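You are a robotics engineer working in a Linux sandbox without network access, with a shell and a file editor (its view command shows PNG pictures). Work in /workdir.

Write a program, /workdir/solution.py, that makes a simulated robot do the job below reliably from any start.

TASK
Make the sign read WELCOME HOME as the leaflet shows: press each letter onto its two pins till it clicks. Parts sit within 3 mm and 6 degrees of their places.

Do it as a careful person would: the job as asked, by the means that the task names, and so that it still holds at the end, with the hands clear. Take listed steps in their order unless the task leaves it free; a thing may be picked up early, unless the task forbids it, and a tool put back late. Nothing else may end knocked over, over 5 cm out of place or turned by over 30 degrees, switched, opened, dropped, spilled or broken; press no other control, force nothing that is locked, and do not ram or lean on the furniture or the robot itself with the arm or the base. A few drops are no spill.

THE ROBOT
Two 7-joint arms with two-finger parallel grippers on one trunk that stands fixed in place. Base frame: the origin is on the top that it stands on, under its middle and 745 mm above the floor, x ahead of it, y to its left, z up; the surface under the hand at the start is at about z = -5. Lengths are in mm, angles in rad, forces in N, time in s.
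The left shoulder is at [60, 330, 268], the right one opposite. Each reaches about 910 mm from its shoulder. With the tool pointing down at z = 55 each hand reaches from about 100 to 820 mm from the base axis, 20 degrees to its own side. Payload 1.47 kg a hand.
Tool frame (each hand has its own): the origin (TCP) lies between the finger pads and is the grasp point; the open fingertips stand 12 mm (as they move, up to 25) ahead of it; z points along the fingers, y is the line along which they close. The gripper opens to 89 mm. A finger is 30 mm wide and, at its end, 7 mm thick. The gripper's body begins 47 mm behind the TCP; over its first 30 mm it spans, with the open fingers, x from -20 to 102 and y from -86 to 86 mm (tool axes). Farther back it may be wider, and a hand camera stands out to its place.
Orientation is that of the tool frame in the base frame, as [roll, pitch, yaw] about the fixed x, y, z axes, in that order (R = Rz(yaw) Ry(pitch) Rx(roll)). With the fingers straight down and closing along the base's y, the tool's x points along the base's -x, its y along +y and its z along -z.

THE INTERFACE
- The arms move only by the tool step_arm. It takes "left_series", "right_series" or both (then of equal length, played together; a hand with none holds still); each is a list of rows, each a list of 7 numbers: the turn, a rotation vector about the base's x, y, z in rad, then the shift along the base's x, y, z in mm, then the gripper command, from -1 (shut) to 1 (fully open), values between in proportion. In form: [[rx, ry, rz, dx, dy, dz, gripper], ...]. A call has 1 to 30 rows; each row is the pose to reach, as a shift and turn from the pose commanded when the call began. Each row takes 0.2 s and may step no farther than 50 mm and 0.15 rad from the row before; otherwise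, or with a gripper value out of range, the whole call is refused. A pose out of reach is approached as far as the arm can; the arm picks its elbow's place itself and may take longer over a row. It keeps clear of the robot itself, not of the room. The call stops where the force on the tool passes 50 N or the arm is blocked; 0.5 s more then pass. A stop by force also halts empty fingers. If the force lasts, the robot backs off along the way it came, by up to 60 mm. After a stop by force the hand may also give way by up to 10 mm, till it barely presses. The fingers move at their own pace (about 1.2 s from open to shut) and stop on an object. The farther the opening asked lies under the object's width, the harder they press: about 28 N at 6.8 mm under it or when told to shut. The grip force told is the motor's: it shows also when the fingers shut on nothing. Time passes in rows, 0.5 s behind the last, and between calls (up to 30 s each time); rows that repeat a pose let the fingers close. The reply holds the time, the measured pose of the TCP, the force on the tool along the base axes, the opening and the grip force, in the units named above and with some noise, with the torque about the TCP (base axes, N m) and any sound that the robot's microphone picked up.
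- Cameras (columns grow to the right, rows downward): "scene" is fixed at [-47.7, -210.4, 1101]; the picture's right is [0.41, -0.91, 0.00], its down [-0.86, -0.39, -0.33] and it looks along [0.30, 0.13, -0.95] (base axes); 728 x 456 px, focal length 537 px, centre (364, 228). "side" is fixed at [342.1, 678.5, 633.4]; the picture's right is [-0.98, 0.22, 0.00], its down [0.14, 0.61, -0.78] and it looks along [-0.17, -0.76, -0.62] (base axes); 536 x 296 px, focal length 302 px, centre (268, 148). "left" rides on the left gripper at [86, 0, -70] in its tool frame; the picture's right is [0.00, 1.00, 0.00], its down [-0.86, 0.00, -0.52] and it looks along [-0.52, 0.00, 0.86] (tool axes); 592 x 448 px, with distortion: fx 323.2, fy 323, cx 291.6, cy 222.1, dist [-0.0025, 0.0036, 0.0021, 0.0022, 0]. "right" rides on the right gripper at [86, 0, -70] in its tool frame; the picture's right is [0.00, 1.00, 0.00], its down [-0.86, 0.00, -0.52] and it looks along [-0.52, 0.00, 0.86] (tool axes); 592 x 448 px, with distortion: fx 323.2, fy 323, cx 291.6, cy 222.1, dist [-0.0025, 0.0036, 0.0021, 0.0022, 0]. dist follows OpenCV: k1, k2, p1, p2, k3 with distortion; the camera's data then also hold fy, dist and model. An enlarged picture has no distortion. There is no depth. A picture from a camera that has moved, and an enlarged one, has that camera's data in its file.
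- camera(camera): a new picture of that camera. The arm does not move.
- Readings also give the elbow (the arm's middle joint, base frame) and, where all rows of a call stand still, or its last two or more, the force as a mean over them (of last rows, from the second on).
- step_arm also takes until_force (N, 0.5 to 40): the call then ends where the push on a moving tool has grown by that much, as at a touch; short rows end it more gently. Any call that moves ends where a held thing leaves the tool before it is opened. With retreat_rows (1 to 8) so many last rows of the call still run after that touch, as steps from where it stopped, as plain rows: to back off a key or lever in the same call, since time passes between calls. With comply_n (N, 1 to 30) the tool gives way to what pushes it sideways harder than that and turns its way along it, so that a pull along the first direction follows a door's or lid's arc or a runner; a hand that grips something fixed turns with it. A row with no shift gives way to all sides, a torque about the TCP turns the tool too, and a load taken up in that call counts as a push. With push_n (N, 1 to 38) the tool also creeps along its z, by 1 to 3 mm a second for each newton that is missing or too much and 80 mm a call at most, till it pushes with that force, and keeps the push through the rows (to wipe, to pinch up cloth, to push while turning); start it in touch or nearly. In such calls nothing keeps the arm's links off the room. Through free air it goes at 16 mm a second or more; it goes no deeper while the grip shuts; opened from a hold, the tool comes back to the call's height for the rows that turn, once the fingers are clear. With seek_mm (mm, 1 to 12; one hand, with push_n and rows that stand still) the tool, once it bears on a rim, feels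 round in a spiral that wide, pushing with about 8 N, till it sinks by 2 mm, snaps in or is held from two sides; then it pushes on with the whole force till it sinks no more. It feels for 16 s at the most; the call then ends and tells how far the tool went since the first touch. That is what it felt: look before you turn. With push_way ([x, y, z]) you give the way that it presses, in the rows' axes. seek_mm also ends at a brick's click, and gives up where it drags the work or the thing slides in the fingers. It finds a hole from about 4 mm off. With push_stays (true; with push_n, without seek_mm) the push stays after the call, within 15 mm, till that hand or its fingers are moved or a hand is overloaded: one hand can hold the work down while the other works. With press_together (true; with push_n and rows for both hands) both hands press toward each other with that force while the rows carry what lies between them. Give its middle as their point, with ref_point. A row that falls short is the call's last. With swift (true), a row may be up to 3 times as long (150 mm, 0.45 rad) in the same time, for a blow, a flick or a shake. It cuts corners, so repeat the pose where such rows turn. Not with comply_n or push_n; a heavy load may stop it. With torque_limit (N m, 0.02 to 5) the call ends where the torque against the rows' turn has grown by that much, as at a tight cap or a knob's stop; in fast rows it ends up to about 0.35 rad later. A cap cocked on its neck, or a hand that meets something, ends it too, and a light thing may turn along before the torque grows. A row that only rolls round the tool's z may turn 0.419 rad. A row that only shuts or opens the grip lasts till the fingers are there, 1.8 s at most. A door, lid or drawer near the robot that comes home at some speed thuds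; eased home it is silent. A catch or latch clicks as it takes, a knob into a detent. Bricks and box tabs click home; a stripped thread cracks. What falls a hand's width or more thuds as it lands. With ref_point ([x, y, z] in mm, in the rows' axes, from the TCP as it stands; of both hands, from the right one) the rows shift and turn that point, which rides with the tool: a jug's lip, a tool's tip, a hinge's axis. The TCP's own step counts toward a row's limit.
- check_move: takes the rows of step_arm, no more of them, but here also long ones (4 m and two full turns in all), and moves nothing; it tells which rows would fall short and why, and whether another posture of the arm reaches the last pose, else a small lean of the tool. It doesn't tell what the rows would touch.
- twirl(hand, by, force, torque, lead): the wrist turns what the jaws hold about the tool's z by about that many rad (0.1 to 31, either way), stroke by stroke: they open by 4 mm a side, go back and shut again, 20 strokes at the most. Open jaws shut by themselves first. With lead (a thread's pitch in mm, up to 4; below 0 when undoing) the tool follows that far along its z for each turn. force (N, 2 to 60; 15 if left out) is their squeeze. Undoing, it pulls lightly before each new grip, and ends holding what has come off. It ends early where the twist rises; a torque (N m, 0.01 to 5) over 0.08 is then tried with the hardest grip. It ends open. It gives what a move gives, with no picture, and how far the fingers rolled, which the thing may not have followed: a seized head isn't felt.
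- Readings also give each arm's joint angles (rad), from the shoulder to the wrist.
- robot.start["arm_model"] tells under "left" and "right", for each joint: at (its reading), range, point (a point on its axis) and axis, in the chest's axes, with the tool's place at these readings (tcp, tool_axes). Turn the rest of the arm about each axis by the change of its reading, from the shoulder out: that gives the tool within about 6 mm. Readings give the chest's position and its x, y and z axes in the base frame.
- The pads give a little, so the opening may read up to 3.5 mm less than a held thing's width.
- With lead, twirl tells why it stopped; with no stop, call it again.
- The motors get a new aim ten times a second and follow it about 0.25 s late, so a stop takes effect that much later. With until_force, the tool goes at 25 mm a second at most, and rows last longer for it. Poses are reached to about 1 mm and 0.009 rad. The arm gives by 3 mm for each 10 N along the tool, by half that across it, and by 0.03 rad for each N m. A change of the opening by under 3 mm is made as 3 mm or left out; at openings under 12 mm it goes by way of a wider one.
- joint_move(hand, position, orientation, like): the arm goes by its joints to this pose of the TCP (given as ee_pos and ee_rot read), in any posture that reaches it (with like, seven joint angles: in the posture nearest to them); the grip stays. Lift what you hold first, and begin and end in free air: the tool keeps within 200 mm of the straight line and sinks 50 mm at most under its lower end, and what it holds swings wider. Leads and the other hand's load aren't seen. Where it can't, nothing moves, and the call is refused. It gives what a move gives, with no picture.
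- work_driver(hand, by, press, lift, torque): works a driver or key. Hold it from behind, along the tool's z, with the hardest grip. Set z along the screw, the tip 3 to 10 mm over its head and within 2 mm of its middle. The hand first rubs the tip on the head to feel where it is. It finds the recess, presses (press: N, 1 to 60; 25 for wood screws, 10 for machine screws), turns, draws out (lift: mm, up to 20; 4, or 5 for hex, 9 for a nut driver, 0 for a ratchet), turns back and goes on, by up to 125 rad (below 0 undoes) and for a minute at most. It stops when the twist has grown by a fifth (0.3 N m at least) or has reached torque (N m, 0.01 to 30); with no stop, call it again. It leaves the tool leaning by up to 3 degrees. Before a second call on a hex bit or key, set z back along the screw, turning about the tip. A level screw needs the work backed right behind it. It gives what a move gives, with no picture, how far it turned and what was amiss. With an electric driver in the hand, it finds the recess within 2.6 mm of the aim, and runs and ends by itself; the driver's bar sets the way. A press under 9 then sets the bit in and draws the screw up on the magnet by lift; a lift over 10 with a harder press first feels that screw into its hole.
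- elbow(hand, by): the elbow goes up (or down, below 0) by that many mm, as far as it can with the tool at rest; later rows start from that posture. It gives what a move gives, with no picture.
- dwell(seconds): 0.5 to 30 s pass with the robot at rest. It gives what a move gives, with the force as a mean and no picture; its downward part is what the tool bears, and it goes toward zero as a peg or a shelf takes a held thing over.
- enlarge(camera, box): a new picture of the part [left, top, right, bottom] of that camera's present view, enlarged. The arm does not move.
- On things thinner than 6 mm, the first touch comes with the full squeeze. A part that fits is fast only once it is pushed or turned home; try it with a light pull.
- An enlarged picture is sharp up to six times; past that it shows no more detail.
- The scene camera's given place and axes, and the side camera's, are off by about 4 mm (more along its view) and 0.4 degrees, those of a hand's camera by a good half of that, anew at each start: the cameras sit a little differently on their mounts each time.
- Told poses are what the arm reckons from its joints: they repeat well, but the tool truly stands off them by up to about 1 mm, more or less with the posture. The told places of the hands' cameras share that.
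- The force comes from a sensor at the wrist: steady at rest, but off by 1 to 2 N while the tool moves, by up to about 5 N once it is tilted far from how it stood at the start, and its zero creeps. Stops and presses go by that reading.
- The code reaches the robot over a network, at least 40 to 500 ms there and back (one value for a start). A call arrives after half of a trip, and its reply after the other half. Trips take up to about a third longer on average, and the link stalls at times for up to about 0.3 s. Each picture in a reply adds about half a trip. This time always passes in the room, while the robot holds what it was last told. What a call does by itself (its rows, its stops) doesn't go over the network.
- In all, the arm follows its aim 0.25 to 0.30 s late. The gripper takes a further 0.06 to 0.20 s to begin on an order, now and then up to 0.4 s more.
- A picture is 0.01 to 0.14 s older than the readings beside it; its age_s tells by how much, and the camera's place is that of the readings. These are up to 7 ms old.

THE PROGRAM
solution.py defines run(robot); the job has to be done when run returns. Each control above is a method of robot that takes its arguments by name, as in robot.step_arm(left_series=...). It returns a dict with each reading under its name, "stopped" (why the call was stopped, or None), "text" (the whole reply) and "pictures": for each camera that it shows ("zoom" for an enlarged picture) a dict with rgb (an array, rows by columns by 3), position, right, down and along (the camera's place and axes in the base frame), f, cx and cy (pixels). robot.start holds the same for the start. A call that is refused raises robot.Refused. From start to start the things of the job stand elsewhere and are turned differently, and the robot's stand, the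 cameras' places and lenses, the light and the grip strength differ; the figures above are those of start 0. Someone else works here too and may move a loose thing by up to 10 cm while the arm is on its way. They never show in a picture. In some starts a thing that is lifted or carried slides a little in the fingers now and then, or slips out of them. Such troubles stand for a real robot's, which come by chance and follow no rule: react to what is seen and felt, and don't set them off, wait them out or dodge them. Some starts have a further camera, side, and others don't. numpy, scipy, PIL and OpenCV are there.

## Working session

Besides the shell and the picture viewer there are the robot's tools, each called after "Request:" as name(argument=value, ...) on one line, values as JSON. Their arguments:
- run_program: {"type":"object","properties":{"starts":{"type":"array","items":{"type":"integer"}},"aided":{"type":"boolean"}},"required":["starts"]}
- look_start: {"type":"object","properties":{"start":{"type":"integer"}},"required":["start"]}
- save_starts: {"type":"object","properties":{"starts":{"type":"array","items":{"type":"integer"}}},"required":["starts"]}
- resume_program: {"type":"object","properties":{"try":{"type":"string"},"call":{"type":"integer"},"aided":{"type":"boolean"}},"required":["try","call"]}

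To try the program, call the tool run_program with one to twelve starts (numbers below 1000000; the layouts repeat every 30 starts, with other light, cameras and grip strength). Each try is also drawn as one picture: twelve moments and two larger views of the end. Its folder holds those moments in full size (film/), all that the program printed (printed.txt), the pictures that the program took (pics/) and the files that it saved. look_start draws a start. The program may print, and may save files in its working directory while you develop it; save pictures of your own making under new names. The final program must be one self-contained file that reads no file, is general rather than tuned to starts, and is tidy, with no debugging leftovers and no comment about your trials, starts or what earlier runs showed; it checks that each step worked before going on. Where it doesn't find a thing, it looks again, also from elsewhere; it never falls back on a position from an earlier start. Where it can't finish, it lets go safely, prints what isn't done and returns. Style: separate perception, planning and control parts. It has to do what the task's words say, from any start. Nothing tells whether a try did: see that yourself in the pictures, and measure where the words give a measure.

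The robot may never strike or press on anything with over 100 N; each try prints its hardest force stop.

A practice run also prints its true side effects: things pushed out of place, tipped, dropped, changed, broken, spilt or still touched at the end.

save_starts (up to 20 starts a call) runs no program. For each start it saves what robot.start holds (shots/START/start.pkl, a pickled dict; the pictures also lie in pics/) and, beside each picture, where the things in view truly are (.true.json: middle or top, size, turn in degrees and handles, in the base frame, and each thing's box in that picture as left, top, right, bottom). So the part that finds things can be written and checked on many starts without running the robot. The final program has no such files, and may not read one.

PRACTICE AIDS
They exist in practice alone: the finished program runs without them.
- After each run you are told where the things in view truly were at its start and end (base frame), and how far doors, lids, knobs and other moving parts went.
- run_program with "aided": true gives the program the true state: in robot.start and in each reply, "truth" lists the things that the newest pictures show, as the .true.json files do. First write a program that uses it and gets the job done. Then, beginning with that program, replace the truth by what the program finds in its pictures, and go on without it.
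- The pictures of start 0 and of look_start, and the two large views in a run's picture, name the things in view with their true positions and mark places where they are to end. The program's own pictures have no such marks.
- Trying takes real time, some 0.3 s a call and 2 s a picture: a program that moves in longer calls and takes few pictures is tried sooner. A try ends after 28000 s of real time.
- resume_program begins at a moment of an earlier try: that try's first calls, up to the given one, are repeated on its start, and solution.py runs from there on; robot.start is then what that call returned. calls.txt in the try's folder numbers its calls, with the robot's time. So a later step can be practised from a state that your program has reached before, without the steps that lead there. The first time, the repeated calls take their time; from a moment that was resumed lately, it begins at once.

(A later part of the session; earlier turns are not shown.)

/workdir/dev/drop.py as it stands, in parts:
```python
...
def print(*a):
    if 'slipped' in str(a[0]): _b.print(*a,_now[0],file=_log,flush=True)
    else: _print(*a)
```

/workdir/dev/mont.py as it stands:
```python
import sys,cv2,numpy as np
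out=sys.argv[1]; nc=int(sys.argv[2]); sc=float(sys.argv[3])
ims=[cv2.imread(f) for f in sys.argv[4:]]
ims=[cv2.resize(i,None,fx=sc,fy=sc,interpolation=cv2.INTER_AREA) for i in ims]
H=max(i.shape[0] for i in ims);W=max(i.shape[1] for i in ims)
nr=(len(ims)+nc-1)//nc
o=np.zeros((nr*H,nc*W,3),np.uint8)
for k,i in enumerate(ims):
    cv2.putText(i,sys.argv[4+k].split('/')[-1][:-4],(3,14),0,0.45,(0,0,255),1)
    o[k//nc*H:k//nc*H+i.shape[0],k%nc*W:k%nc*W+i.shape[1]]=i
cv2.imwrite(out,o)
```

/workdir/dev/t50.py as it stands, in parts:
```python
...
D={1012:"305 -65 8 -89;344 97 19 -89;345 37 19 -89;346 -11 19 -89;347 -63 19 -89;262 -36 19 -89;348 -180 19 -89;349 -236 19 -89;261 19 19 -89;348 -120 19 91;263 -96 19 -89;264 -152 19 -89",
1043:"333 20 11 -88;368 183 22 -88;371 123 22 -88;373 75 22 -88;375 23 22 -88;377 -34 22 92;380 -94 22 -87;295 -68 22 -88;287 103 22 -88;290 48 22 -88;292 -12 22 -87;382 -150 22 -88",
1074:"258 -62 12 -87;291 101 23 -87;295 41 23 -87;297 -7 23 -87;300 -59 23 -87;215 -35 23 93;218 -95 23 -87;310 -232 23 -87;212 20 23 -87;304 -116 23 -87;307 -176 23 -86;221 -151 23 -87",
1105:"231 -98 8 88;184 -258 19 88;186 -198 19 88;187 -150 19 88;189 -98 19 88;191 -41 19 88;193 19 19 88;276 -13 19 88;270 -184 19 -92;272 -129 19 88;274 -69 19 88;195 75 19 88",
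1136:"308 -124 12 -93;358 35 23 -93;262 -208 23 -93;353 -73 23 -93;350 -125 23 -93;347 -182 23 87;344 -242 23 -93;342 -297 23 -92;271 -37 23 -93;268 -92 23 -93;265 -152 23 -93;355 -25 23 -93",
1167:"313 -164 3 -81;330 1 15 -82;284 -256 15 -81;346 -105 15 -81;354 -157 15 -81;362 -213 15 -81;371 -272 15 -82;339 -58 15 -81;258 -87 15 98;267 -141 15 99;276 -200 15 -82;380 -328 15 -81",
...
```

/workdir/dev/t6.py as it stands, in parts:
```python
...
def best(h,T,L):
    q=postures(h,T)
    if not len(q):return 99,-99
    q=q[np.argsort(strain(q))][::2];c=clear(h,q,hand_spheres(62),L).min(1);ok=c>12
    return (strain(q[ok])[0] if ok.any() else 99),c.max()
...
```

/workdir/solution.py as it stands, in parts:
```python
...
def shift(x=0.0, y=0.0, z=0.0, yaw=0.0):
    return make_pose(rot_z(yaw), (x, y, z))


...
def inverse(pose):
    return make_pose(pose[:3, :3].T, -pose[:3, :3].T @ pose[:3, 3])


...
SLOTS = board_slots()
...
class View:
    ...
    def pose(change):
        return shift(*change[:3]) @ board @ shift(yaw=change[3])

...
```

View /workdir/runs/034_start1043/film.png

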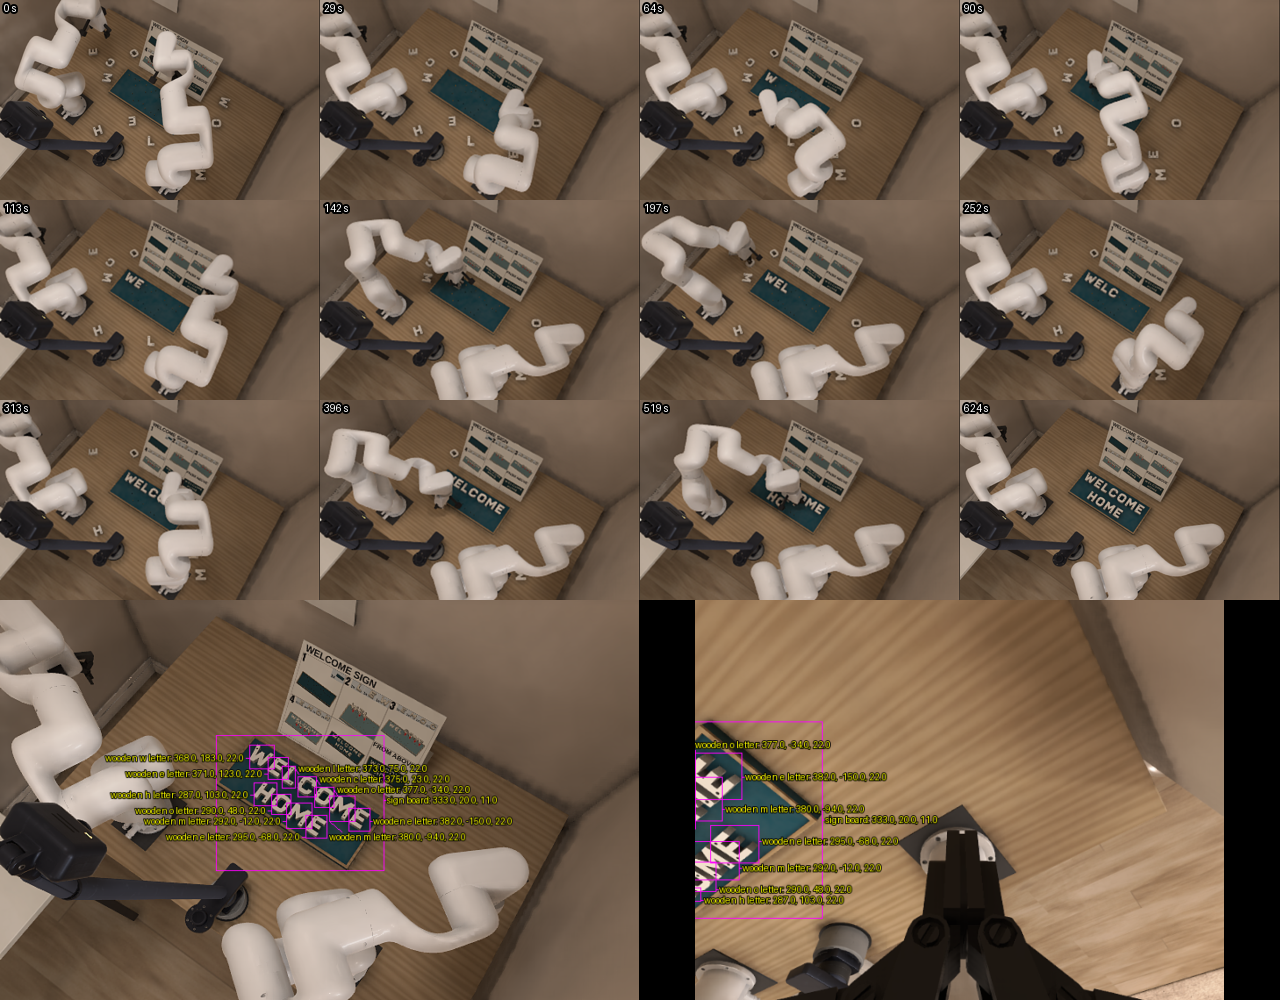

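Request:
run_program(starts=[300,331,424,517,2014,2045,2076,2107,2138,2169,2200,2231])

```text
start 300: the program ran to its end; ended at 711 s after 401 calls; force stops 0; side effects: none; picture: runs/035_start300/film.png
truly, at the start (base frame, mm): sign board middle [255.0, -132.0, 4.0], turned -99.0 degrees; wooden w letter middle [108.0, -456.0, -1.0], turned -4.0 degrees; wooden e letter middle [95.0, 129.0, -1.0], turned -120.0 degrees; wooden l letter middle [314.0, -415.0, -1.0], turned 153.0 degrees; wooden c letter middle [459.0, 63.0, -1.0], turned 61.0 degrees; wooden o letter middle [10.0, -238.0, -1.0], turned -136.0 degrees; wooden m letter middle [223.0, 164.0, -1.0], turned 166.0 degrees; wooden e letter middle [183.0, -525.0, -1.0], turned -116.0 degrees; wooden h letter middle [308.0, 220.0, -1.0], turned 116.0 degrees; wooden o letter middle [410.0, 273.0, -1.0], turned -96.0 degrees; wooden m letter middle [153.0, -608.0, -1.0], turned -175.0 degrees; wooden e letter middle [486.0, 168.0, -1.0], turned -72.0 degrees; sign leaflet middle [495.0, -215.0, 124.0], turned -93.0 degrees
truly, at the end (base frame, mm): sign board middle [255.0, -132.0, 4.0], turned -99.0 degrees; wooden w letter middle [321.0, 21.0, 16.0], turned -99.0 degrees; wooden e letter middle [271.0, -308.0, 16.0], turned -99.0 degrees; wooden l letter middle [305.0, -86.0, 16.0], turned -98.0 degrees; wooden c letter middle [297.0, -137.0, 16.0], turned -99.0 degrees; wooden o letter middle [218.0, -97.0, 16.0], turned -99.0 degrees; wooden m letter middle [280.0, -253.0, 16.0], turned -98.0 degrees; wooden e letter middle [201.0, -211.0, 16.0], turned -99.0 degrees; wooden h letter middle [226.0, -42.0, 16.0], turned 81.0 degrees; wooden o letter middle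 [289.0, -194.0, 16.0], turned 81.0 degrees; wooden m letter middle [209.0, -156.0, 16.0], turned -99.0 degrees; wooden e letter middle [312.0, -38.0, 16.0], turned -99.0 degrees
Trouble with E (letter 2 of WELCOME): it slipped out of the fingers.
Trouble with E (letter 7 of WELCOME): it slipped out of the fingers.
Trouble with E (letter 7 of WELCOME): it slipped out of the fingers.
The sign reads WELCOME HOME.

start 331: the program ran to its end; ended at 732 s after 408 calls; force stops 0; side effects: none; picture: runs/035_start331/film.png
truly, at the start (base frame, mm): sign board middle [335.0, 244.0, 12.0], turned 99.0 degrees; wooden w letter middle [143.0, 28.0, 7.0], turned -136.0 degrees; wooden e letter middle [152.0, 365.0, 7.0], turned -12.0 degrees; wooden l letter middle [229.0, -113.0, 7.0], turned -166.0 degrees; wooden c letter middle [562.0, 572.0, 7.0], turned -52.0 degrees; wooden o letter middle [119.0, -64.0, 7.0], turned 126.0 degrees; wooden m letter middle [139.0, 222.0, 7.0], turned 169.0 degrees; wooden e letter middle [359.0, -203.0, 7.0], turned -28.0 degrees; wooden h letter middle [287.0, 625.0, 7.0], turned -172.0 degrees; wooden o letter middle [371.0, 537.0, 7.0], turned -139.0 degrees; wooden m letter middle [469.0, -178.0, 7.0], turned 20.0 degrees; wooden e letter middle [93.0, 477.0, 7.0], turned 16.0 degrees; sign leaflet middle [608.0, 174.0, 132.0], turned -89.0 degrees
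truly, at the end (base frame, mm): sign board middle [334.0, 243.0, 12.0], turned 100.0 degrees; wooden w letter middle [320.0, 77.0, 24.0], turned 100.0 degrees; wooden e letter middle [360.0, 336.0, 24.0], turned 100.0 degrees; wooden l letter middle [301.0, 184.0, 24.0], turned 100.0 degrees; wooden c letter middle [292.0, 235.0, 24.0], turned 100.0 degrees; wooden o letter middle [380.0, 221.0, 24.0], turned -80.0 degrees; wooden m letter middle [370.0, 280.0, 24.0], turned 100.0 degrees; wooden e letter middle [263.0, 405.0, 24.0], turned 99.0 degrees; wooden h letter middle [389.0, 167.0, 24.0], turned 100.0 degrees; wooden o letter middle [283.0, 291.0, 24.0], turned -80.0 degrees; wooden m letter middle [272.0, 350.0, 24.0], turned 100.0 degrees; wooden e letter middle [310.0, 136.0, 24.0], turned 100.0 degrees
Trouble with C (letter 4 of WELCOME): it slipped out of the fingers.
Trouble with O (letter 2 of HOME): the fingers did not get hold of it.
The sign reads WELCOME HOME.

start 424: the program ran to its end; ended at 687 s after 324 calls; force stops 0; side effects: none; picture: runs/035_start424/film.png
truly, at the start (base frame, mm): sign board middle [337.0, -90.0, 6.0], turned -89.0 degrees; wooden w letter middle [436.0, -373.0, 1.0], turned -95.0 degrees; wooden e letter middle [191.0, 190.0, 1.0], turned -116.0 degrees; wooden l letter middle [479.0, -271.0, 1.0], turned 26.0 degrees; wooden c letter middle [355.0, 244.0, 1.0], turned 32.0 degrees; wooden o letter middle [330.0, -439.0, 1.0], turned 100.0 degrees; wooden m letter middle [176.0, 35.0, 1.0], turned 134.0 degrees; wooden e letter middle [564.0, -370.0, 1.0], turned -22.0 degrees; wooden h letter middle [473.0, 239.0, 1.0], turned -17.0 degrees; wooden o letter middle [97.0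, 210.0, 1.0], turned 117.0 degrees; wooden m letter middle [320.0, -579.0, 1.0], turned -88.0 degrees; wooden e letter middle [189.0, 269.0, 1.0], turned -54.0 degrees; sign leaflet middle [621.0, -74.0, 125.0], turned -89.0 degrees
truly, at the end (base frame, mm): sign board middle [337.0, -90.0, 6.0], turned -89.0 degrees; wooden w letter middle [375.0, 72.0, 17.0], turned -89.0 degrees; wooden e letter middle [383.0, -261.0, 17.0], turned -88.0 degrees; wooden l letter middle [378.0, -36.0, 17.0], turned -88.0 degrees; wooden c letter middle [379.0, -88.0, 17.0], turned -89.0 degrees; wooden o letter middle [381.0, -145.0, 17.0], turned -89.0 degrees; wooden m letter middle [382.0, -205.0, 17.0], turned -89.0 degrees; wooden e letter middle [377.0, 12.0, 17.0], turned -89.0 degrees; wooden h letter middle [293.0, -7.0, 17.0], turned -89.0 degrees; wooden o letter middle [295.0, -61.0, 17.0], turned -89.0 degrees; wooden m letter middle [296.0, -121.0, 17.0], turned -89.0 degrees; wooden e letter middle [297.0, -177.0, 17.0], turned -89.0 degrees
Trouble with E (letter 2 of WELCOME): it slipped out of the fingers.
The sign reads WELCOME HOME.

start 517: the program ran to its end; ended at 739 s after 357 calls; force stops 0; side effects: none; picture: runs/035_start517/film.png
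truly, at the start (base frame, mm): sign board middle [292.0, 90.0, 4.0], turned -87.0 degrees; wooden w letter middle [60.0, -99.0, -1.0], turned -51.0 degrees; wooden e letter middle [10.0, 430.0, -1.0], turned 170.0 degrees; wooden l letter middle [478.0, -244.0, -1.0], turned 169.0 degrees; wooden c letter middle [427.0, 386.0, -1.0], turned 120.0 degrees; wooden o letter middle [104.0, 87.0, -1.0], turned -5.0 degrees; wooden m letter middle [310.0, 439.0, -1.0], turned -172.0 degrees; wooden e letter middle [56.0, -186.0, -1.0], turned 23.0 degrees; wooden h letter middle [200.0, 359.0, -1.0], turned 67.0 degrees; wooden o letter middle [317.0, 531.0, -1.0], turned 149.0 degrees; wooden m letter middle [347.0, -409.0, -1.0], turned 8.0 degrees; wooden e letter middle [125.0, 439.0, -1.0], turned 77.0 degrees; sign leaflet middle [551.0, 69.0, 123.0], turned -87.0 degrees
truly, at the end (base frame, mm): sign board middle [292.0, 91.0, 4.0], turned -87.0 degrees; wooden w letter middle [326.0, 254.0, 15.0], turned -88.0 degrees; wooden e letter middle [343.0, -79.0, 15.0], turned -87.0 degrees; wooden l letter middle [331.0, 146.0, 15.0], turned -87.0 degrees; wooden c letter middle [334.0, 94.0, 15.0], turned -87.0 degrees; wooden o letter middle [337.0, 37.0, 15.0], turned -87.0 degrees; wooden m letter middle [252.0, 58.0, 15.0], turned -87.0 degrees; wooden e letter middle [254.0, 2.0, 15.0], turned -87.0 degrees; wooden h letter middle [246.0, 173.0, 15.0], turned 93.0 degrees; wooden o letter middle [249.0, 118.0, 15.0], turned -87.0 degrees; wooden m letter middle [340.0, -23.0, 15.0], turned -87.0 degrees; wooden e letter middle [329.0, 194.0, 15.0], turned -87.0 degrees
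The sign reads WELCOME HOME.

start 2014: the program ran to its end; ended at 662 s after 306 calls; force stops 0; side effects: none; picture: runs/035_start2014/film.png
truly, at the start (base frame, mm): sign board middle [337.0, -90.0, 7.0], turned -89.0 degrees; wooden w letter middle [436.0, -373.0, 2.0], turned -95.0 degrees; wooden e letter middle [191.0, 190.0, 2.0], turned -116.0 degrees; wooden l letter middle [479.0, -271.0, 2.0], turned 26.0 degrees; wooden c letter middle [355.0, 244.0, 2.0], turned 32.0 degrees; wooden o letter middle [330.0, -439.0, 2.0], turned 100.0 degrees; wooden m letter middle [176.0, 35.0, 2.0], turned 134.0 degrees; wooden e letter middle [564.0, -370.0, 2.0], turned -22.0 degrees; wooden h letter middle [473.0, 239.0, 2.0], turned -17.0 degrees; wooden o letter middle [97.0, 210.0, 2.0], turned 117.0 degrees; wooden m letter middle [320.0, -579.0, 2.0], turned -88.0 degrees; wooden e letter middle [189.0, 269.0, 2.0], turned -54.0 degrees; sign leaflet middle [621.0, -74.0, 127.0], turned -89.0 degrees
truly, at the end (base frame, mm): sign board middle [337.0, -90.0, 7.0], turned -89.0 degrees; wooden w letter middle [376.0, 72.0, 18.0], turned -89.0 degrees; wooden e letter middle [383.0, -261.0, 18.0], turned -89.0 degrees; wooden l letter middle [378.0, -36.0, 18.0], turned -88.0 degrees; wooden c letter middle [379.0, -88.0, 18.0], turned -89.0 degrees; wooden o letter middle [381.0, -145.0, 18.0], turned 91.0 degrees; wooden m letter middle [382.0, -205.0, 18.0], turned -89.0 degrees; wooden e letter middle [377.0, 12.0, 18.0], turned -89.0 degrees; wooden h letter middle [293.0, -6.0, 18.0], turned -89.0 degrees; wooden o letter middle [295.0, -61.0, 18.0], turned -89.0 degrees; wooden m letter middle [296.0, -121.0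, 18.0], turned -88.0 degrees; wooden e letter middle [297.0, -177.0, 18.0], turned -89.0 degrees
The sign reads WELCOME HOME.

start 2045: the program ran to its end; ended at 775 s after 350 calls; force stops 0; side effects: none; picture: runs/035_start2045/film.png
truly, at the start (base frame, mm): sign board middle [370.0, -126.0, 11.0], turned -89.0 degrees; wooden w letter middle [334.0, -486.0, 6.0], turned -30.0 degrees; wooden e letter middle [448.0, 158.0, 6.0], turned 67.0 degrees; wooden l letter middle [462.0, -414.0, 6.0], turned -60.0 degrees; wooden c letter middle [341.0, 384.0, 6.0], turned 130.0 degrees; wooden o letter middle [213.0, -399.0, 6.0], turned 71.0 degrees; wooden m letter middle [209.0, -16.0, 6.0], turned -56.0 degrees; wooden e letter middle [260.0, -625.0, 6.0], turned 170.0 degrees; wooden h letter middle [267.0, 181.0, 6.0], turned -147.0 degrees; wooden o letter middle [199.0, 94.0, 6.0], turned -44.0 degrees; wooden m letter middle [133.0, -464.0, 6.0], turned -82.0 degrees; wooden e letter middle [416.0, 300.0, 6.0], turned -178.0 degrees; sign leaflet middle [603.0, -163.0, 130.0], turned -95.0 degrees
truly, at the end (base frame, mm): sign board middle [370.0, -126.0, 11.0], turned -89.0 degrees; wooden w letter middle [408.0, 36.0, 22.0], turned -89.0 degrees; wooden e letter middle [410.0, -24.0, 22.0], turned -89.0 degrees; wooden l letter middle [411.0, -72.0, 22.0], turned -89.0 degrees; wooden c letter middle [412.0, -124.0, 22.0], turned -89.0 degrees; wooden o letter middle [328.0, -97.0, 22.0], turned -89.0 degrees; wooden m letter middle [415.0, -241.0, 22.0], turned -89.0 degrees; wooden e letter middle [416.0, -297.0, 22.0], turned -89.0 degrees; wooden h letter middle [326.0, -42.0, 22.0], turned 91.0 degrees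; wooden o letter middle [414.0, -181.0, 22.0], turned 91.0 degrees; wooden m letter middle [329.0, -157.0, 22.0], turned -88.0 degrees; wooden e letter middle [330.0, -213.0, 22.0], turned -89.0 degrees
The sign reads WELCOME HOME.

start 2076: the program ran to its end; ended at 623 s after 304 calls; force stops 0; side effects: none; picture: runs/035_start2076/film.png
truly, at the start (base frame, mm): sign board middle [324.0, -142.0, 4.0], turned -87.0 degrees; wooden w letter middle [333.0, -513.0, -1.0], turned -110.0 degrees; wooden e letter middle [366.0, 248.0, -1.0], turned 40.0 degrees; wooden l letter middle [474.0, -195.0, -1.0], turned 117.0 degrees; wooden c letter middle [590.0, 225.0, -1.0], turned 168.0 degrees; wooden o letter middle [153.0, -290.0, -1.0], turned 19.0 degrees; wooden m letter middle [462.0, -91.0, -1.0], turned 102.0 degrees; wooden e letter middle [263.0, -430.0, -1.0], turned -170.0 degrees; wooden h letter middle [134.0, -99.0, -1.0], turned 159.0 degrees; wooden o letter middle [332.0, 329.0, -1.0], turned -11.0 degrees; wooden m letter middle [455.0, -454.0, -1.0], turned 146.0 degrees; wooden e letter middle [229.0, 155.0, -1.0], turned -115.0 degrees; sign leaflet middle [611.0, -144.0, 124.0], turned -85.0 degrees
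truly, at the end (base frame, mm): sign board middle [324.0, -142.0, 4.0], turned -87.0 degrees; wooden w letter middle [358.0, 21.0, 16.0], turned -87.0 degrees; wooden e letter middle [375.0, -312.0, 16.0], turned -87.0 degrees; wooden l letter middle [363.0, -87.0, 16.0], turned -87.0 degrees; wooden c letter middle [366.0, -139.0, 16.0], turned -87.0 degrees; wooden o letter middle [281.0, -115.0, 16.0], turned -87.0 degrees; wooden m letter middle [372.0, -256.0, 16.0], turned -88.0 degrees; wooden e letter middle [287.0, -231.0, 16.0], turned -87.0 degrees; wooden h letter middle [278.0, -60.0, 16.0], turned 93.0 degrees; wooden o letter middle [369.0, -196.0, 16.0], turned 93.0 degrees; wooden m letter middle [284.0, -175.0, 16.0], turned -87.0 degrees; wooden e letter middle [361.0, -39.0, 16.0], turned -87.0 degrees
The sign reads WELCOME HOME.

start 2107: the program ran to its end; ended at 950 s after 406 calls; force stops 0; side effects: none; picture: runs/035_start2107/film.png
truly, at the start (base frame, mm): sign board middle [292.0, 90.0, 10.0], turned -87.0 degrees; wooden w letter middle [60.0, -99.0, 5.0], turned -51.0 degrees; wooden e letter middle [10.0, 430.0, 5.0], turned 170.0 degrees; wooden l letter middle [478.0, -244.0, 5.0], turned 169.0 degrees; wooden c letter middle [427.0, 386.0, 5.0], turned 120.0 degrees; wooden o letter middle [104.0, 87.0, 5.0], turned -5.0 degrees; wooden m letter middle [310.0, 439.0, 5.0], turned -172.0 degrees; wooden e letter middle [56.0, -186.0, 5.0], turned 23.0 degrees; wooden h letter middle [200.0, 359.0, 5.0], turned 67.0 degrees; wooden o letter middle [317.0, 531.0, 5.0], turned 149.0 degrees; wooden m letter middle [347.0, -409.0, 5.0], turned 8.0 degrees; wooden e letter middle [125.0, 439.0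, 5.0], turned 77.0 degrees; sign leaflet middle [551.0, 69.0, 129.0], turned -87.0 degrees
truly, at the end (base frame, mm): sign board middle [292.0, 91.0, 10.0], turned -87.0 degrees; wooden w letter middle [326.0, 254.0, 21.0], turned -87.0 degrees; wooden e letter middle [329.0, 194.0, 21.0], turned -87.0 degrees; wooden l letter middle [331.0, 146.0, 21.0], turned -87.0 degrees; wooden c letter middle [334.0, 94.0, 21.0], turned -88.0 degrees; wooden o letter middle [249.0, 118.0, 21.0], turned -87.0 degrees; wooden m letter middle [340.0, -23.0, 21.0], turned -87.0 degrees; wooden e letter middle [254.0, 2.0, 21.0], turned -87.0 degrees; wooden h letter middle [246.0, 173.0, 21.0], turned 93.0 degrees; wooden o letter middle [337.0, 37.0, 21.0], turned -87.0 degrees; wooden m letter middle [252.0, 58.0, 21.0], turned -87.0 degrees; wooden e letter middle [342.0, -79.0, 21.0], turned -87.0 degrees
Trouble with E (letter 2 of WELCOME): the arm finds no way to a posture.
Trouble with C (letter 4 of WELCOME): it slipped out of the fingers.
Trouble with M (letter 3 of HOME): it slipped out of the fingers.
The sign reads WELCOME HOME.

start 2138: the program ran to its end; ended at 615 s after 323 calls; force stops 0; side effects: none; picture: runs/035_start2138/film.png
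truly, at the start (base frame, mm): sign board middle [345.0, -158.0, 5.0], turned 82.0 degrees; wooden w letter middle [86.0, -216.0, 0.0], turned 3.0 degrees; wooden e letter middle [158.0, -66.0, 0.0], turned 16.0 degrees; wooden l letter middle [212.0, -467.0, 0.0], turned -35.0 degrees; wooden c letter middle [328.0, 242.0, 0.0], turned 86.0 degrees; wooden m letter middle [506.0, 304.0, 0.0], turned -127.0 degrees; wooden e letter middle [464.0, -465.0, 0.0], turned -91.0 degrees; wooden h letter middle [421.0, 131.0, 0.0], turned -127.0 degrees; wooden o letter middle [485.0, 196.0, 0.0], turned 85.0 degrees; wooden m letter middle [284.0, -549.0, 0.0], turned 59.0 degrees; wooden e letter middle [197.0, 143.0, 0.0], turned 48.0 degrees; sign leaflet middle [576.0, -171.0, 125.0], turned -95.0 degrees
truly, at the end (base frame, mm): sign board middle [345.0, -159.0, 5.0], turned 82.0 degrees; wooden w letter middle [281.0, -312.0, 16.0], turned 82.0 degrees; wooden e letter middle [290.0, -253.0, 16.0], turned 82.0 degrees; wooden l letter middle [296.0, -205.0, 16.0], turned 82.0 degrees; wooden c letter middle [303.0, -154.0, 16.0], turned 82.0 degrees; wooden o letter middle [383.0, -194.0, 16.0], turned -98.0 degrees; wooden m letter middle [319.0, -38.0, 16.0], turned 82.0 degrees; wooden e letter middle [327.0, 17.0, 16.0], turned 82.0 degrees; wooden h letter middle [375.0, -248.0, 16.0], turned 82.0 degrees; wooden o letter middle [311.0, -97.0, 16.0], turned -98.0 degrees; wooden m letter middle [391.0, -134.0, 16.0], turned 82.0 degrees; wooden e letter middle [399.0, -79.0, 16.0], turned 82.0 degrees
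Trouble with M (letter 3 of HOME): it slipped out of the fingers.
The sign reads WELCOME HOME.

start 2169: the program ran to its end; ended at 621 s after 333 calls; force stops 0; side effects: none; picture: runs/035_start2169/film.png
truly, at the start (base frame, mm): sign board middle [336.0, -206.0, 9.0], turned -92.0 degrees; wooden w letter middle [194.0, -551.0, 4.0], turned 99.0 degrees; wooden e letter middle [25.0, 103.0, 4.0], turned -130.0 degrees; wooden l letter middle [416.0, -477.0, 4.0], turned -119.0 degrees; wooden c letter middle [506.0, 39.0, 4.0], turned 24.0 degrees; wooden o letter middle [418.0, -594.0, 4.0], turned 88.0 degrees; wooden m letter middle [424.0, 129.0, 4.0], turned -48.0 degrees; wooden e letter middle [116.0, -425.0, 4.0], turned -166.0 degrees; wooden h letter middle [585.0, 58.0, 4.0], turned 179.0 degrees; wooden o letter middle [308.0, 57.0, 4.0], turned -89.0 degrees; wooden m letter middle [470.0, -670.0, 4.0], turned -7.0 degrees; wooden e letter middle [127.0, 14.0, 4.0], turned -117.0 degrees; sign leaflet middle [584.0, -224.0, 128.0], turned -90.0 degrees
truly, at the end (base frame, mm): sign board middle [336.0, -206.0, 9.0], turned -92.0 degrees; wooden w letter middle [385.0, -47.0, 20.0], turned -93.0 degrees; wooden e letter middle [371.0, -380.0, 20.0], turned -92.0 degrees; wooden l letter middle [380.0, -155.0, 20.0], turned -93.0 degrees; wooden c letter middle [378.0, -207.0, 20.0], turned -92.0 degrees; wooden o letter middle [296.0, -175.0, 20.0], turned -93.0 degrees; wooden m letter middle [373.0, -324.0, 20.0], turned -92.0 degrees; wooden e letter middle [290.0, -290.0, 20.0], turned -92.0 degrees; wooden h letter middle [298.0, -120.0, 20.0], turned 88.0 degrees; wooden o letter middle [376.0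, -264.0, 20.0], turned 88.0 degrees; wooden m letter middle [293.0, -235.0, 20.0], turned -92.0 degrees; wooden e letter middle [383.0, -107.0, 20.0], turned -92.0 degrees
Trouble with L (letter 3 of WELCOME): it does not show in the fingers.
Trouble with L (letter 3 of WELCOME): it does not show in the fingers.
Trouble with L (letter 3 of WELCOME): it does not show in the fingers.
The sign reads WELCOME HOME.

start 2200: the program ran to its end; ended at 651 s after 320 calls; force stops 0; side effects: none; picture: runs/035_start2200/film.png
truly, at the start (base frame, mm): sign board middle [328.0, 56.0, 9.0], turned -84.0 degrees; wooden w letter middle [109.0, -139.0, 4.0], turned 41.0 degrees; wooden e letter middle [168.0, 51.0, 4.0], turned 170.0 degrees; wooden l letter middle [372.0, -254.0, 4.0], turned 97.0 degrees; wooden c letter middle [473.0, 363.0, 4.0], turned -33.0 degrees; wooden o letter middle [193.0, -314.0, 4.0], turned -72.0 degrees; wooden m letter middle [220.0, 400.0, 4.0], turned 15.0 degrees; wooden e letter middle [155.0, -236.0, 4.0], turned -36.0 degrees; wooden h letter middle [232.0, 318.0, 4.0], turned 143.0 degrees; wooden o letter middle [567.0, 442.0, 4.0], turned 10.0 degrees; wooden m letter middle [286.0, -358.0, 4.0], turned 166.0 degrees; wooden e letter middle [240.0, 484.0, 4.0], turned -178.0 degrees; sign leaflet middle [606.0, -33.0, 129.0], turned -84.0 degrees
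truly, at the end (base frame, mm): sign board middle [328.0, 57.0, 9.0], turned -84.0 degrees; wooden w letter middle [353.0, 221.0, 21.0], turned -84.0 degrees; wooden e letter middle [359.0, 162.0, 21.0], turned -84.0 degrees; wooden l letter middle [364.0, 114.0, 21.0], turned -84.0 degrees; wooden c letter middle [370.0, 62.0, 21.0], turned -84.0 degrees; wooden o letter middle [283.0, 82.0, 21.0], turned 96.0 degrees; wooden m letter middle [382.0, -54.0, 21.0], turned -84.0 degrees; wooden e letter middle [295.0, -34.0, 21.0], turned -84.0 degrees; wooden h letter middle [278.0, 136.0, 21.0], turned -84.0 degrees; wooden o letter middle [376.0, 5.0, 21.0], turned 96.0 degrees; wooden m letter middle [289.0, 22.0, 21.0], turned -84.0 degrees; wooden e letter middle [388.0, -110.0, 21.0], turned -84.0 degrees
The sign reads WELCOME HOME.

start 2231: the program ran to its end; ended at 777 s after 386 calls; force stops 0; side effects: none; picture: runs/035_start2231/film.png
truly, at the start (base frame, mm): sign board middle [263.0, -239.0, 9.0], turned -96.0 degrees; wooden w letter middle [340.0, -741.0, 4.0], turned 82.0 degrees; wooden e letter middle [49.0, -172.0, 4.0], turned 57.0 degrees; wooden l letter middle [39.0, -652.0, 4.0], turned -130.0 degrees; wooden c letter middle [343.0, 187.0, 4.0], turned 24.0 degrees; wooden o letter middle [80.0, -466.0, 4.0], turned -48.0 degrees; wooden m letter middle [122.0, -16.0, 4.0], turned -131.0 degrees; wooden e letter middle [212.0, -538.0, 4.0], turned -84.0 degrees; wooden h letter middle [394.0, -307.0, 4.0], turned 72.0 degrees; wooden o letter middle [421.0, -199.0, 4.0], turned -67.0 degrees; wooden m letter middle [416.0, -635.0, 4.0], turned 43.0 degrees; wooden e letter middle [225.0, 210.0, 4.0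], turned 134.0 degrees; sign leaflet middle [563.0, -299.0, 128.0], turned -96.0 degrees
truly, at the end (base frame, mm): sign board middle [262.0, -239.0, 9.0], turned -96.0 degrees; wooden w letter middle [322.0, -83.0, 20.0], turned -96.0 degrees; wooden e letter middle [211.0, -320.0, 20.0], turned -97.0 degrees; wooden l letter middle [310.0, -191.0, 20.0], turned -96.0 degrees; wooden c letter middle [304.0, -242.0, 20.0], turned -96.0 degrees; wooden o letter middle [224.0, -205.0, 20.0], turned 84.0 degrees; wooden m letter middle [217.0, -264.0, 20.0], turned -96.0 degrees; wooden e letter middle [316.0, -143.0, 20.0], turned -96.0 degrees; wooden h letter middle [230.0, -150.0, 20.0], turned 84.0 degrees; wooden o letter middle [298.0, -299.0, 20.0], turned -96.0 degrees; wooden m letter middle [291.0, -359.0, 20.0], turned -97.0 degrees; wooden e letter middle [285.0, -414.0, 20.0], turned -96.0 degrees
Trouble with E (letter 2 of WELCOME): the fingers did not get hold of it.
The sign reads WELCOME HOME.
```

```bash
cd /workdir/dev && cat > t51.py <<'EOF'
from t50 import *
D.update({300:"255 -132 4 -99;321 21 16 -99;271 -308 16 -99;305 -86 16 -98;297 -137 16 -99;218 -97 16 -99;280 -253 16 -98;201 -211 16 -99;226 -42 16 81;289 -194 16 81;209 -156 16 -99;312 -38 16 -99",
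331:"334 243 12 100;320 77 24 100;360 336 24 100;301 184 24 100;292 235 24 100;380 221 24 -80;370 280 24 100;263 405 24 99;389 167 24 100;283 291 24 -80;272 350 24 100;310 136 24 100",
424:"337 -90 6 -89;375 72 17 -89;383 -261 17 -88;378 -36 17 -88;379 -88 17 -89;381 -145 17 -89;382 -205 17 -89;377 12 17 -89;293 -7 17 -89;295 -61 17 -89;296 -121 17 -89;297 -177 17 -89",
517:"292 91 4 -87;326 254 15 -88;343 -79 15 -87;331 146 15 -87;334 94 15 -87;337 37 15 -87;252 58 15 -87;254 2 15 -87;246 173 15 93;249 118 15 -87;340 -23 15 -87;329 194 15 -87",
2014:"337 -90 7 -89;376 72 18 -89;383 -261 18 -89;378 -36 18 -88;379 -88 18 -89;381 -145 18 91;382 -205 18 -89;377 12 18 -89;293 -6 18 -89;295 -61 18 -89;296 -121 18 -88;297 -177 18 -89",
2045:"370 -126 11 -89;408 36 22 -89;410 -24 22 -89;411 -72 22 -89;412 -124 22 -89;328 -97 22 -89;415 -241 22 -89;416 -297 22 -89;326 -42 22 91;414 -181 22 91;329 -157 22 -88;330 -213 22 -89",
2076:"324 -142 4 -87;358 21 16 -87;375 -312 16 -87;363 -87 16 -87;366 -139 16 -87;281 -115 16 -87;372 -256 16 -88;287 -231 16 -87;278 -60 16 93;369 -196 16 93;284 -175 16 -87;361 -39 16 -87",
2107:"292 91 10 -87;326 254 21 -87;329 194 21 -87;331 146 21 -87;334 94 21 -88;249 118 21 -87;340 -23 21 -87;254 2 21 -87;246 173 21 93;337 37 21 -87;252 58 21 -87;342 -79 21 -87",
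2138:"345 -159 5 82;281 -312 16 82;290 -253 16 82;296 -205 16 82;303 -154 16 82;383 -194 16 -98;319 -38 16 82;327 17 16 82;375 -248 16 82;311 -97 16 -98;391 -134 16 82;399 -79 16 82",
2169:"336 -206 9 -92;385 -47 20 -93;371 -380 20 -92;380 -155 20 -93;378 -207 20 -92;296 -175 20 -93;373 -324 20 -92;290 -290 20 -92;298 -120 20 88;376 -264 20 88;293 -235 20 -92;383 -107 20 -92",
2200:"328 57 9 -84;353 221 21 -84;359 162 21 -84;364 114 21 -84;370 62 21 -84;283 82 21 96;382 -54 21 -84;295 -34 21 -84;278 136 21 -84;376 5 21 96;289 22 21 -84;388 -110 21 -84",
2231:"262 -239 9 -96;322 -83 20 -96;211 -320 20 -97;310 -191 20 -96;304 -242 20 -96;224 -205 20 84;217 -264 20 -96;316 -143 20 -96;230 -150 20 84;298 -299 20 -96;291 -359 20 -97;285 -414 20 -96"})
A=[];Z=[];Y=[]
ref=np.array([s.pose[:2,3] for s in SLOTS])
for s,t in D.items():
    R=np.array([r.split() for r in t.split(';')],float);best=None
    for dy in np.linspace(-.5,.5,21):
        B=shift(*R[0,:3],np.radians(R[0,3]+dy));o=np.full((11,2),np.nan)
        for n,r in zip('WELCOMEHOME',R[1:]):
            P=inverse(B)@shift(*r[:3]);k=min((k for k,x in enumerate(SLOTS) if x.shape.name==n),key=lambda k:np.linalg.norm(ref[k]-P[:2,3]));o[k]=P[:2,3]
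        c=((o-ref)[:,1]**2).sum()
        if best is None or c<best[0]: best=(c,o)
    A.append(best[1]);Z+=list(R[1:,2]-R[0,2]);Y+=[abs((r[3]-R[0,3]+m/2)%m-m/2) for n,r in zip('WELCOMEHOME',R[1:]) for m in [180 if n in 'OH' else 360]]
A=np.array(A);print(len(A),'tries; missing',np.isnan(A).sum())
for k,s in enumerate(SLOTS): print(s.shape.name,ref[k],'mean',A[:,k].mean(0),'offset',A[:,k].mean(0)-ref[k])
print('worst from my model',np.linalg.norm(A-ref,axis=2).max(),'worst scatter',np.linalg.norm(A-A.mean(0),axis=2).max(),'heights',set(Z),'deg',max(Y))
EOF
python3 t51.py; cd ..; md5sum solution.py runs/035_start2169/solution.py; ls runs/035_start2169/pics | grep png | sed -n 8,24p | tr '\n' ' '
```

```text
24 tries; missing 0
W [-159.05   41.5 ] mean [-161.09   42.12] offset [-2.04  0.62]
E [-99.75  41.5 ] mean [-101.04   42.15] offset [-1.29  0.65]
L [-52.4  41.5] mean [-52.99  42.1 ] offset [-0.59  0.6 ]
C [-1.05 41.5 ] mean [-1.   42.15] offset [0.05 0.65]
O [55.3 41.5] mean [56.04 42.24] offset [0.74 0.74]
M [114.65  41.5 ] mean [116.06  42.13] offset [1.41 0.63]
E [170.   41.5] mean [172.01  42.04] offset [2.01 0.54]
H [-83.52 -41.5 ] mean [-84.49 -41.9 ] offset [-0.96 -0.4 ]
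O [-29.17 -41.5 ] mean [-29.54 -41.74] offset [-0.36 -0.24]
M [ 30.18 -41.5 ] mean [ 30.43 -41.88] offset [ 0.26 -0.38]
E [ 85.53 -41.5 ] mean [ 86.5  -41.98] offset [ 0.98 -0.48]
worst from my model 2.7856309982592173 worst scatter 1.1448633551051586 heights {np.float64(11.0), np.float64(12.0)} deg 1.0
7adda47bf01a5b7a19127c4a3f4ffe54  solution.py
7adda47bf01a5b7a19127c4a3f4ffe54  runs/035_start2169/solution.py
016_right.png 018_right.png 028_zoom.png 033_zoom.png 051_left.png 059_right.png 068_zoom.png 075_zoom.png 092_right.png 100_zoom.png 103_zoom.png 105_zoom.png 109_zoom.png 121_left.png 129_zoom.png 136_zoom.png 148_left.png 
```

```bash
cd /workdir && P=runs/035_start2169/pics; python3 dev/mont.py dev/m.png 3 0.7 $P/092_right.png $P/100_zoom.png $P/105_zoom.png $P/121_left.png $P/136_zoom.png runs/035_start2169/film/11_*.png; grep -l slipped runs/03[45]_*/printed.txt | wc -l; cat runs/03[45]_*/printed.txt | sed 's/.*): //' | sort | uniq -c; grep -n "#" solution.py | grep -v "# ====" | cut -c1-150
```

```text
5
     24 The sign reads WELCOME HOME.
      2 it did not slide onto its pins.
      3 it does not show in the fingers.
      8 it slipped out of the fingers.
      1 the arm finds no way to a posture.
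      3 the fingers did not get hold of it.
46:# Geometry
152:# Models
311:# The board's frame lies in the middle of its teal face, with x along the text.
344:# The leaflet leans back over its foot; its frame lies in the foot's middle, with y to the back.
351:# The table's frame lies in the middle of its top, with x to the right and y to the back.
364:# The right arm with all joints at zero, from its shoulder. The left arm is its mirror image.
378:# Capsules (end, end, radius) that wrap the arm's foot and its first six links.
409:# The robot keeps a hand out of this space round its own arm's foot, and round the other arm's.
472:# Perception
1272:# Planning
1474:    # Changes of posture that keep an upright tool upright.
1888:# Control
2004:# Task
2019:    # Getting about
2064:    # Looking
2160:    # Handling letters
2320:    # The leaflet's steps
```

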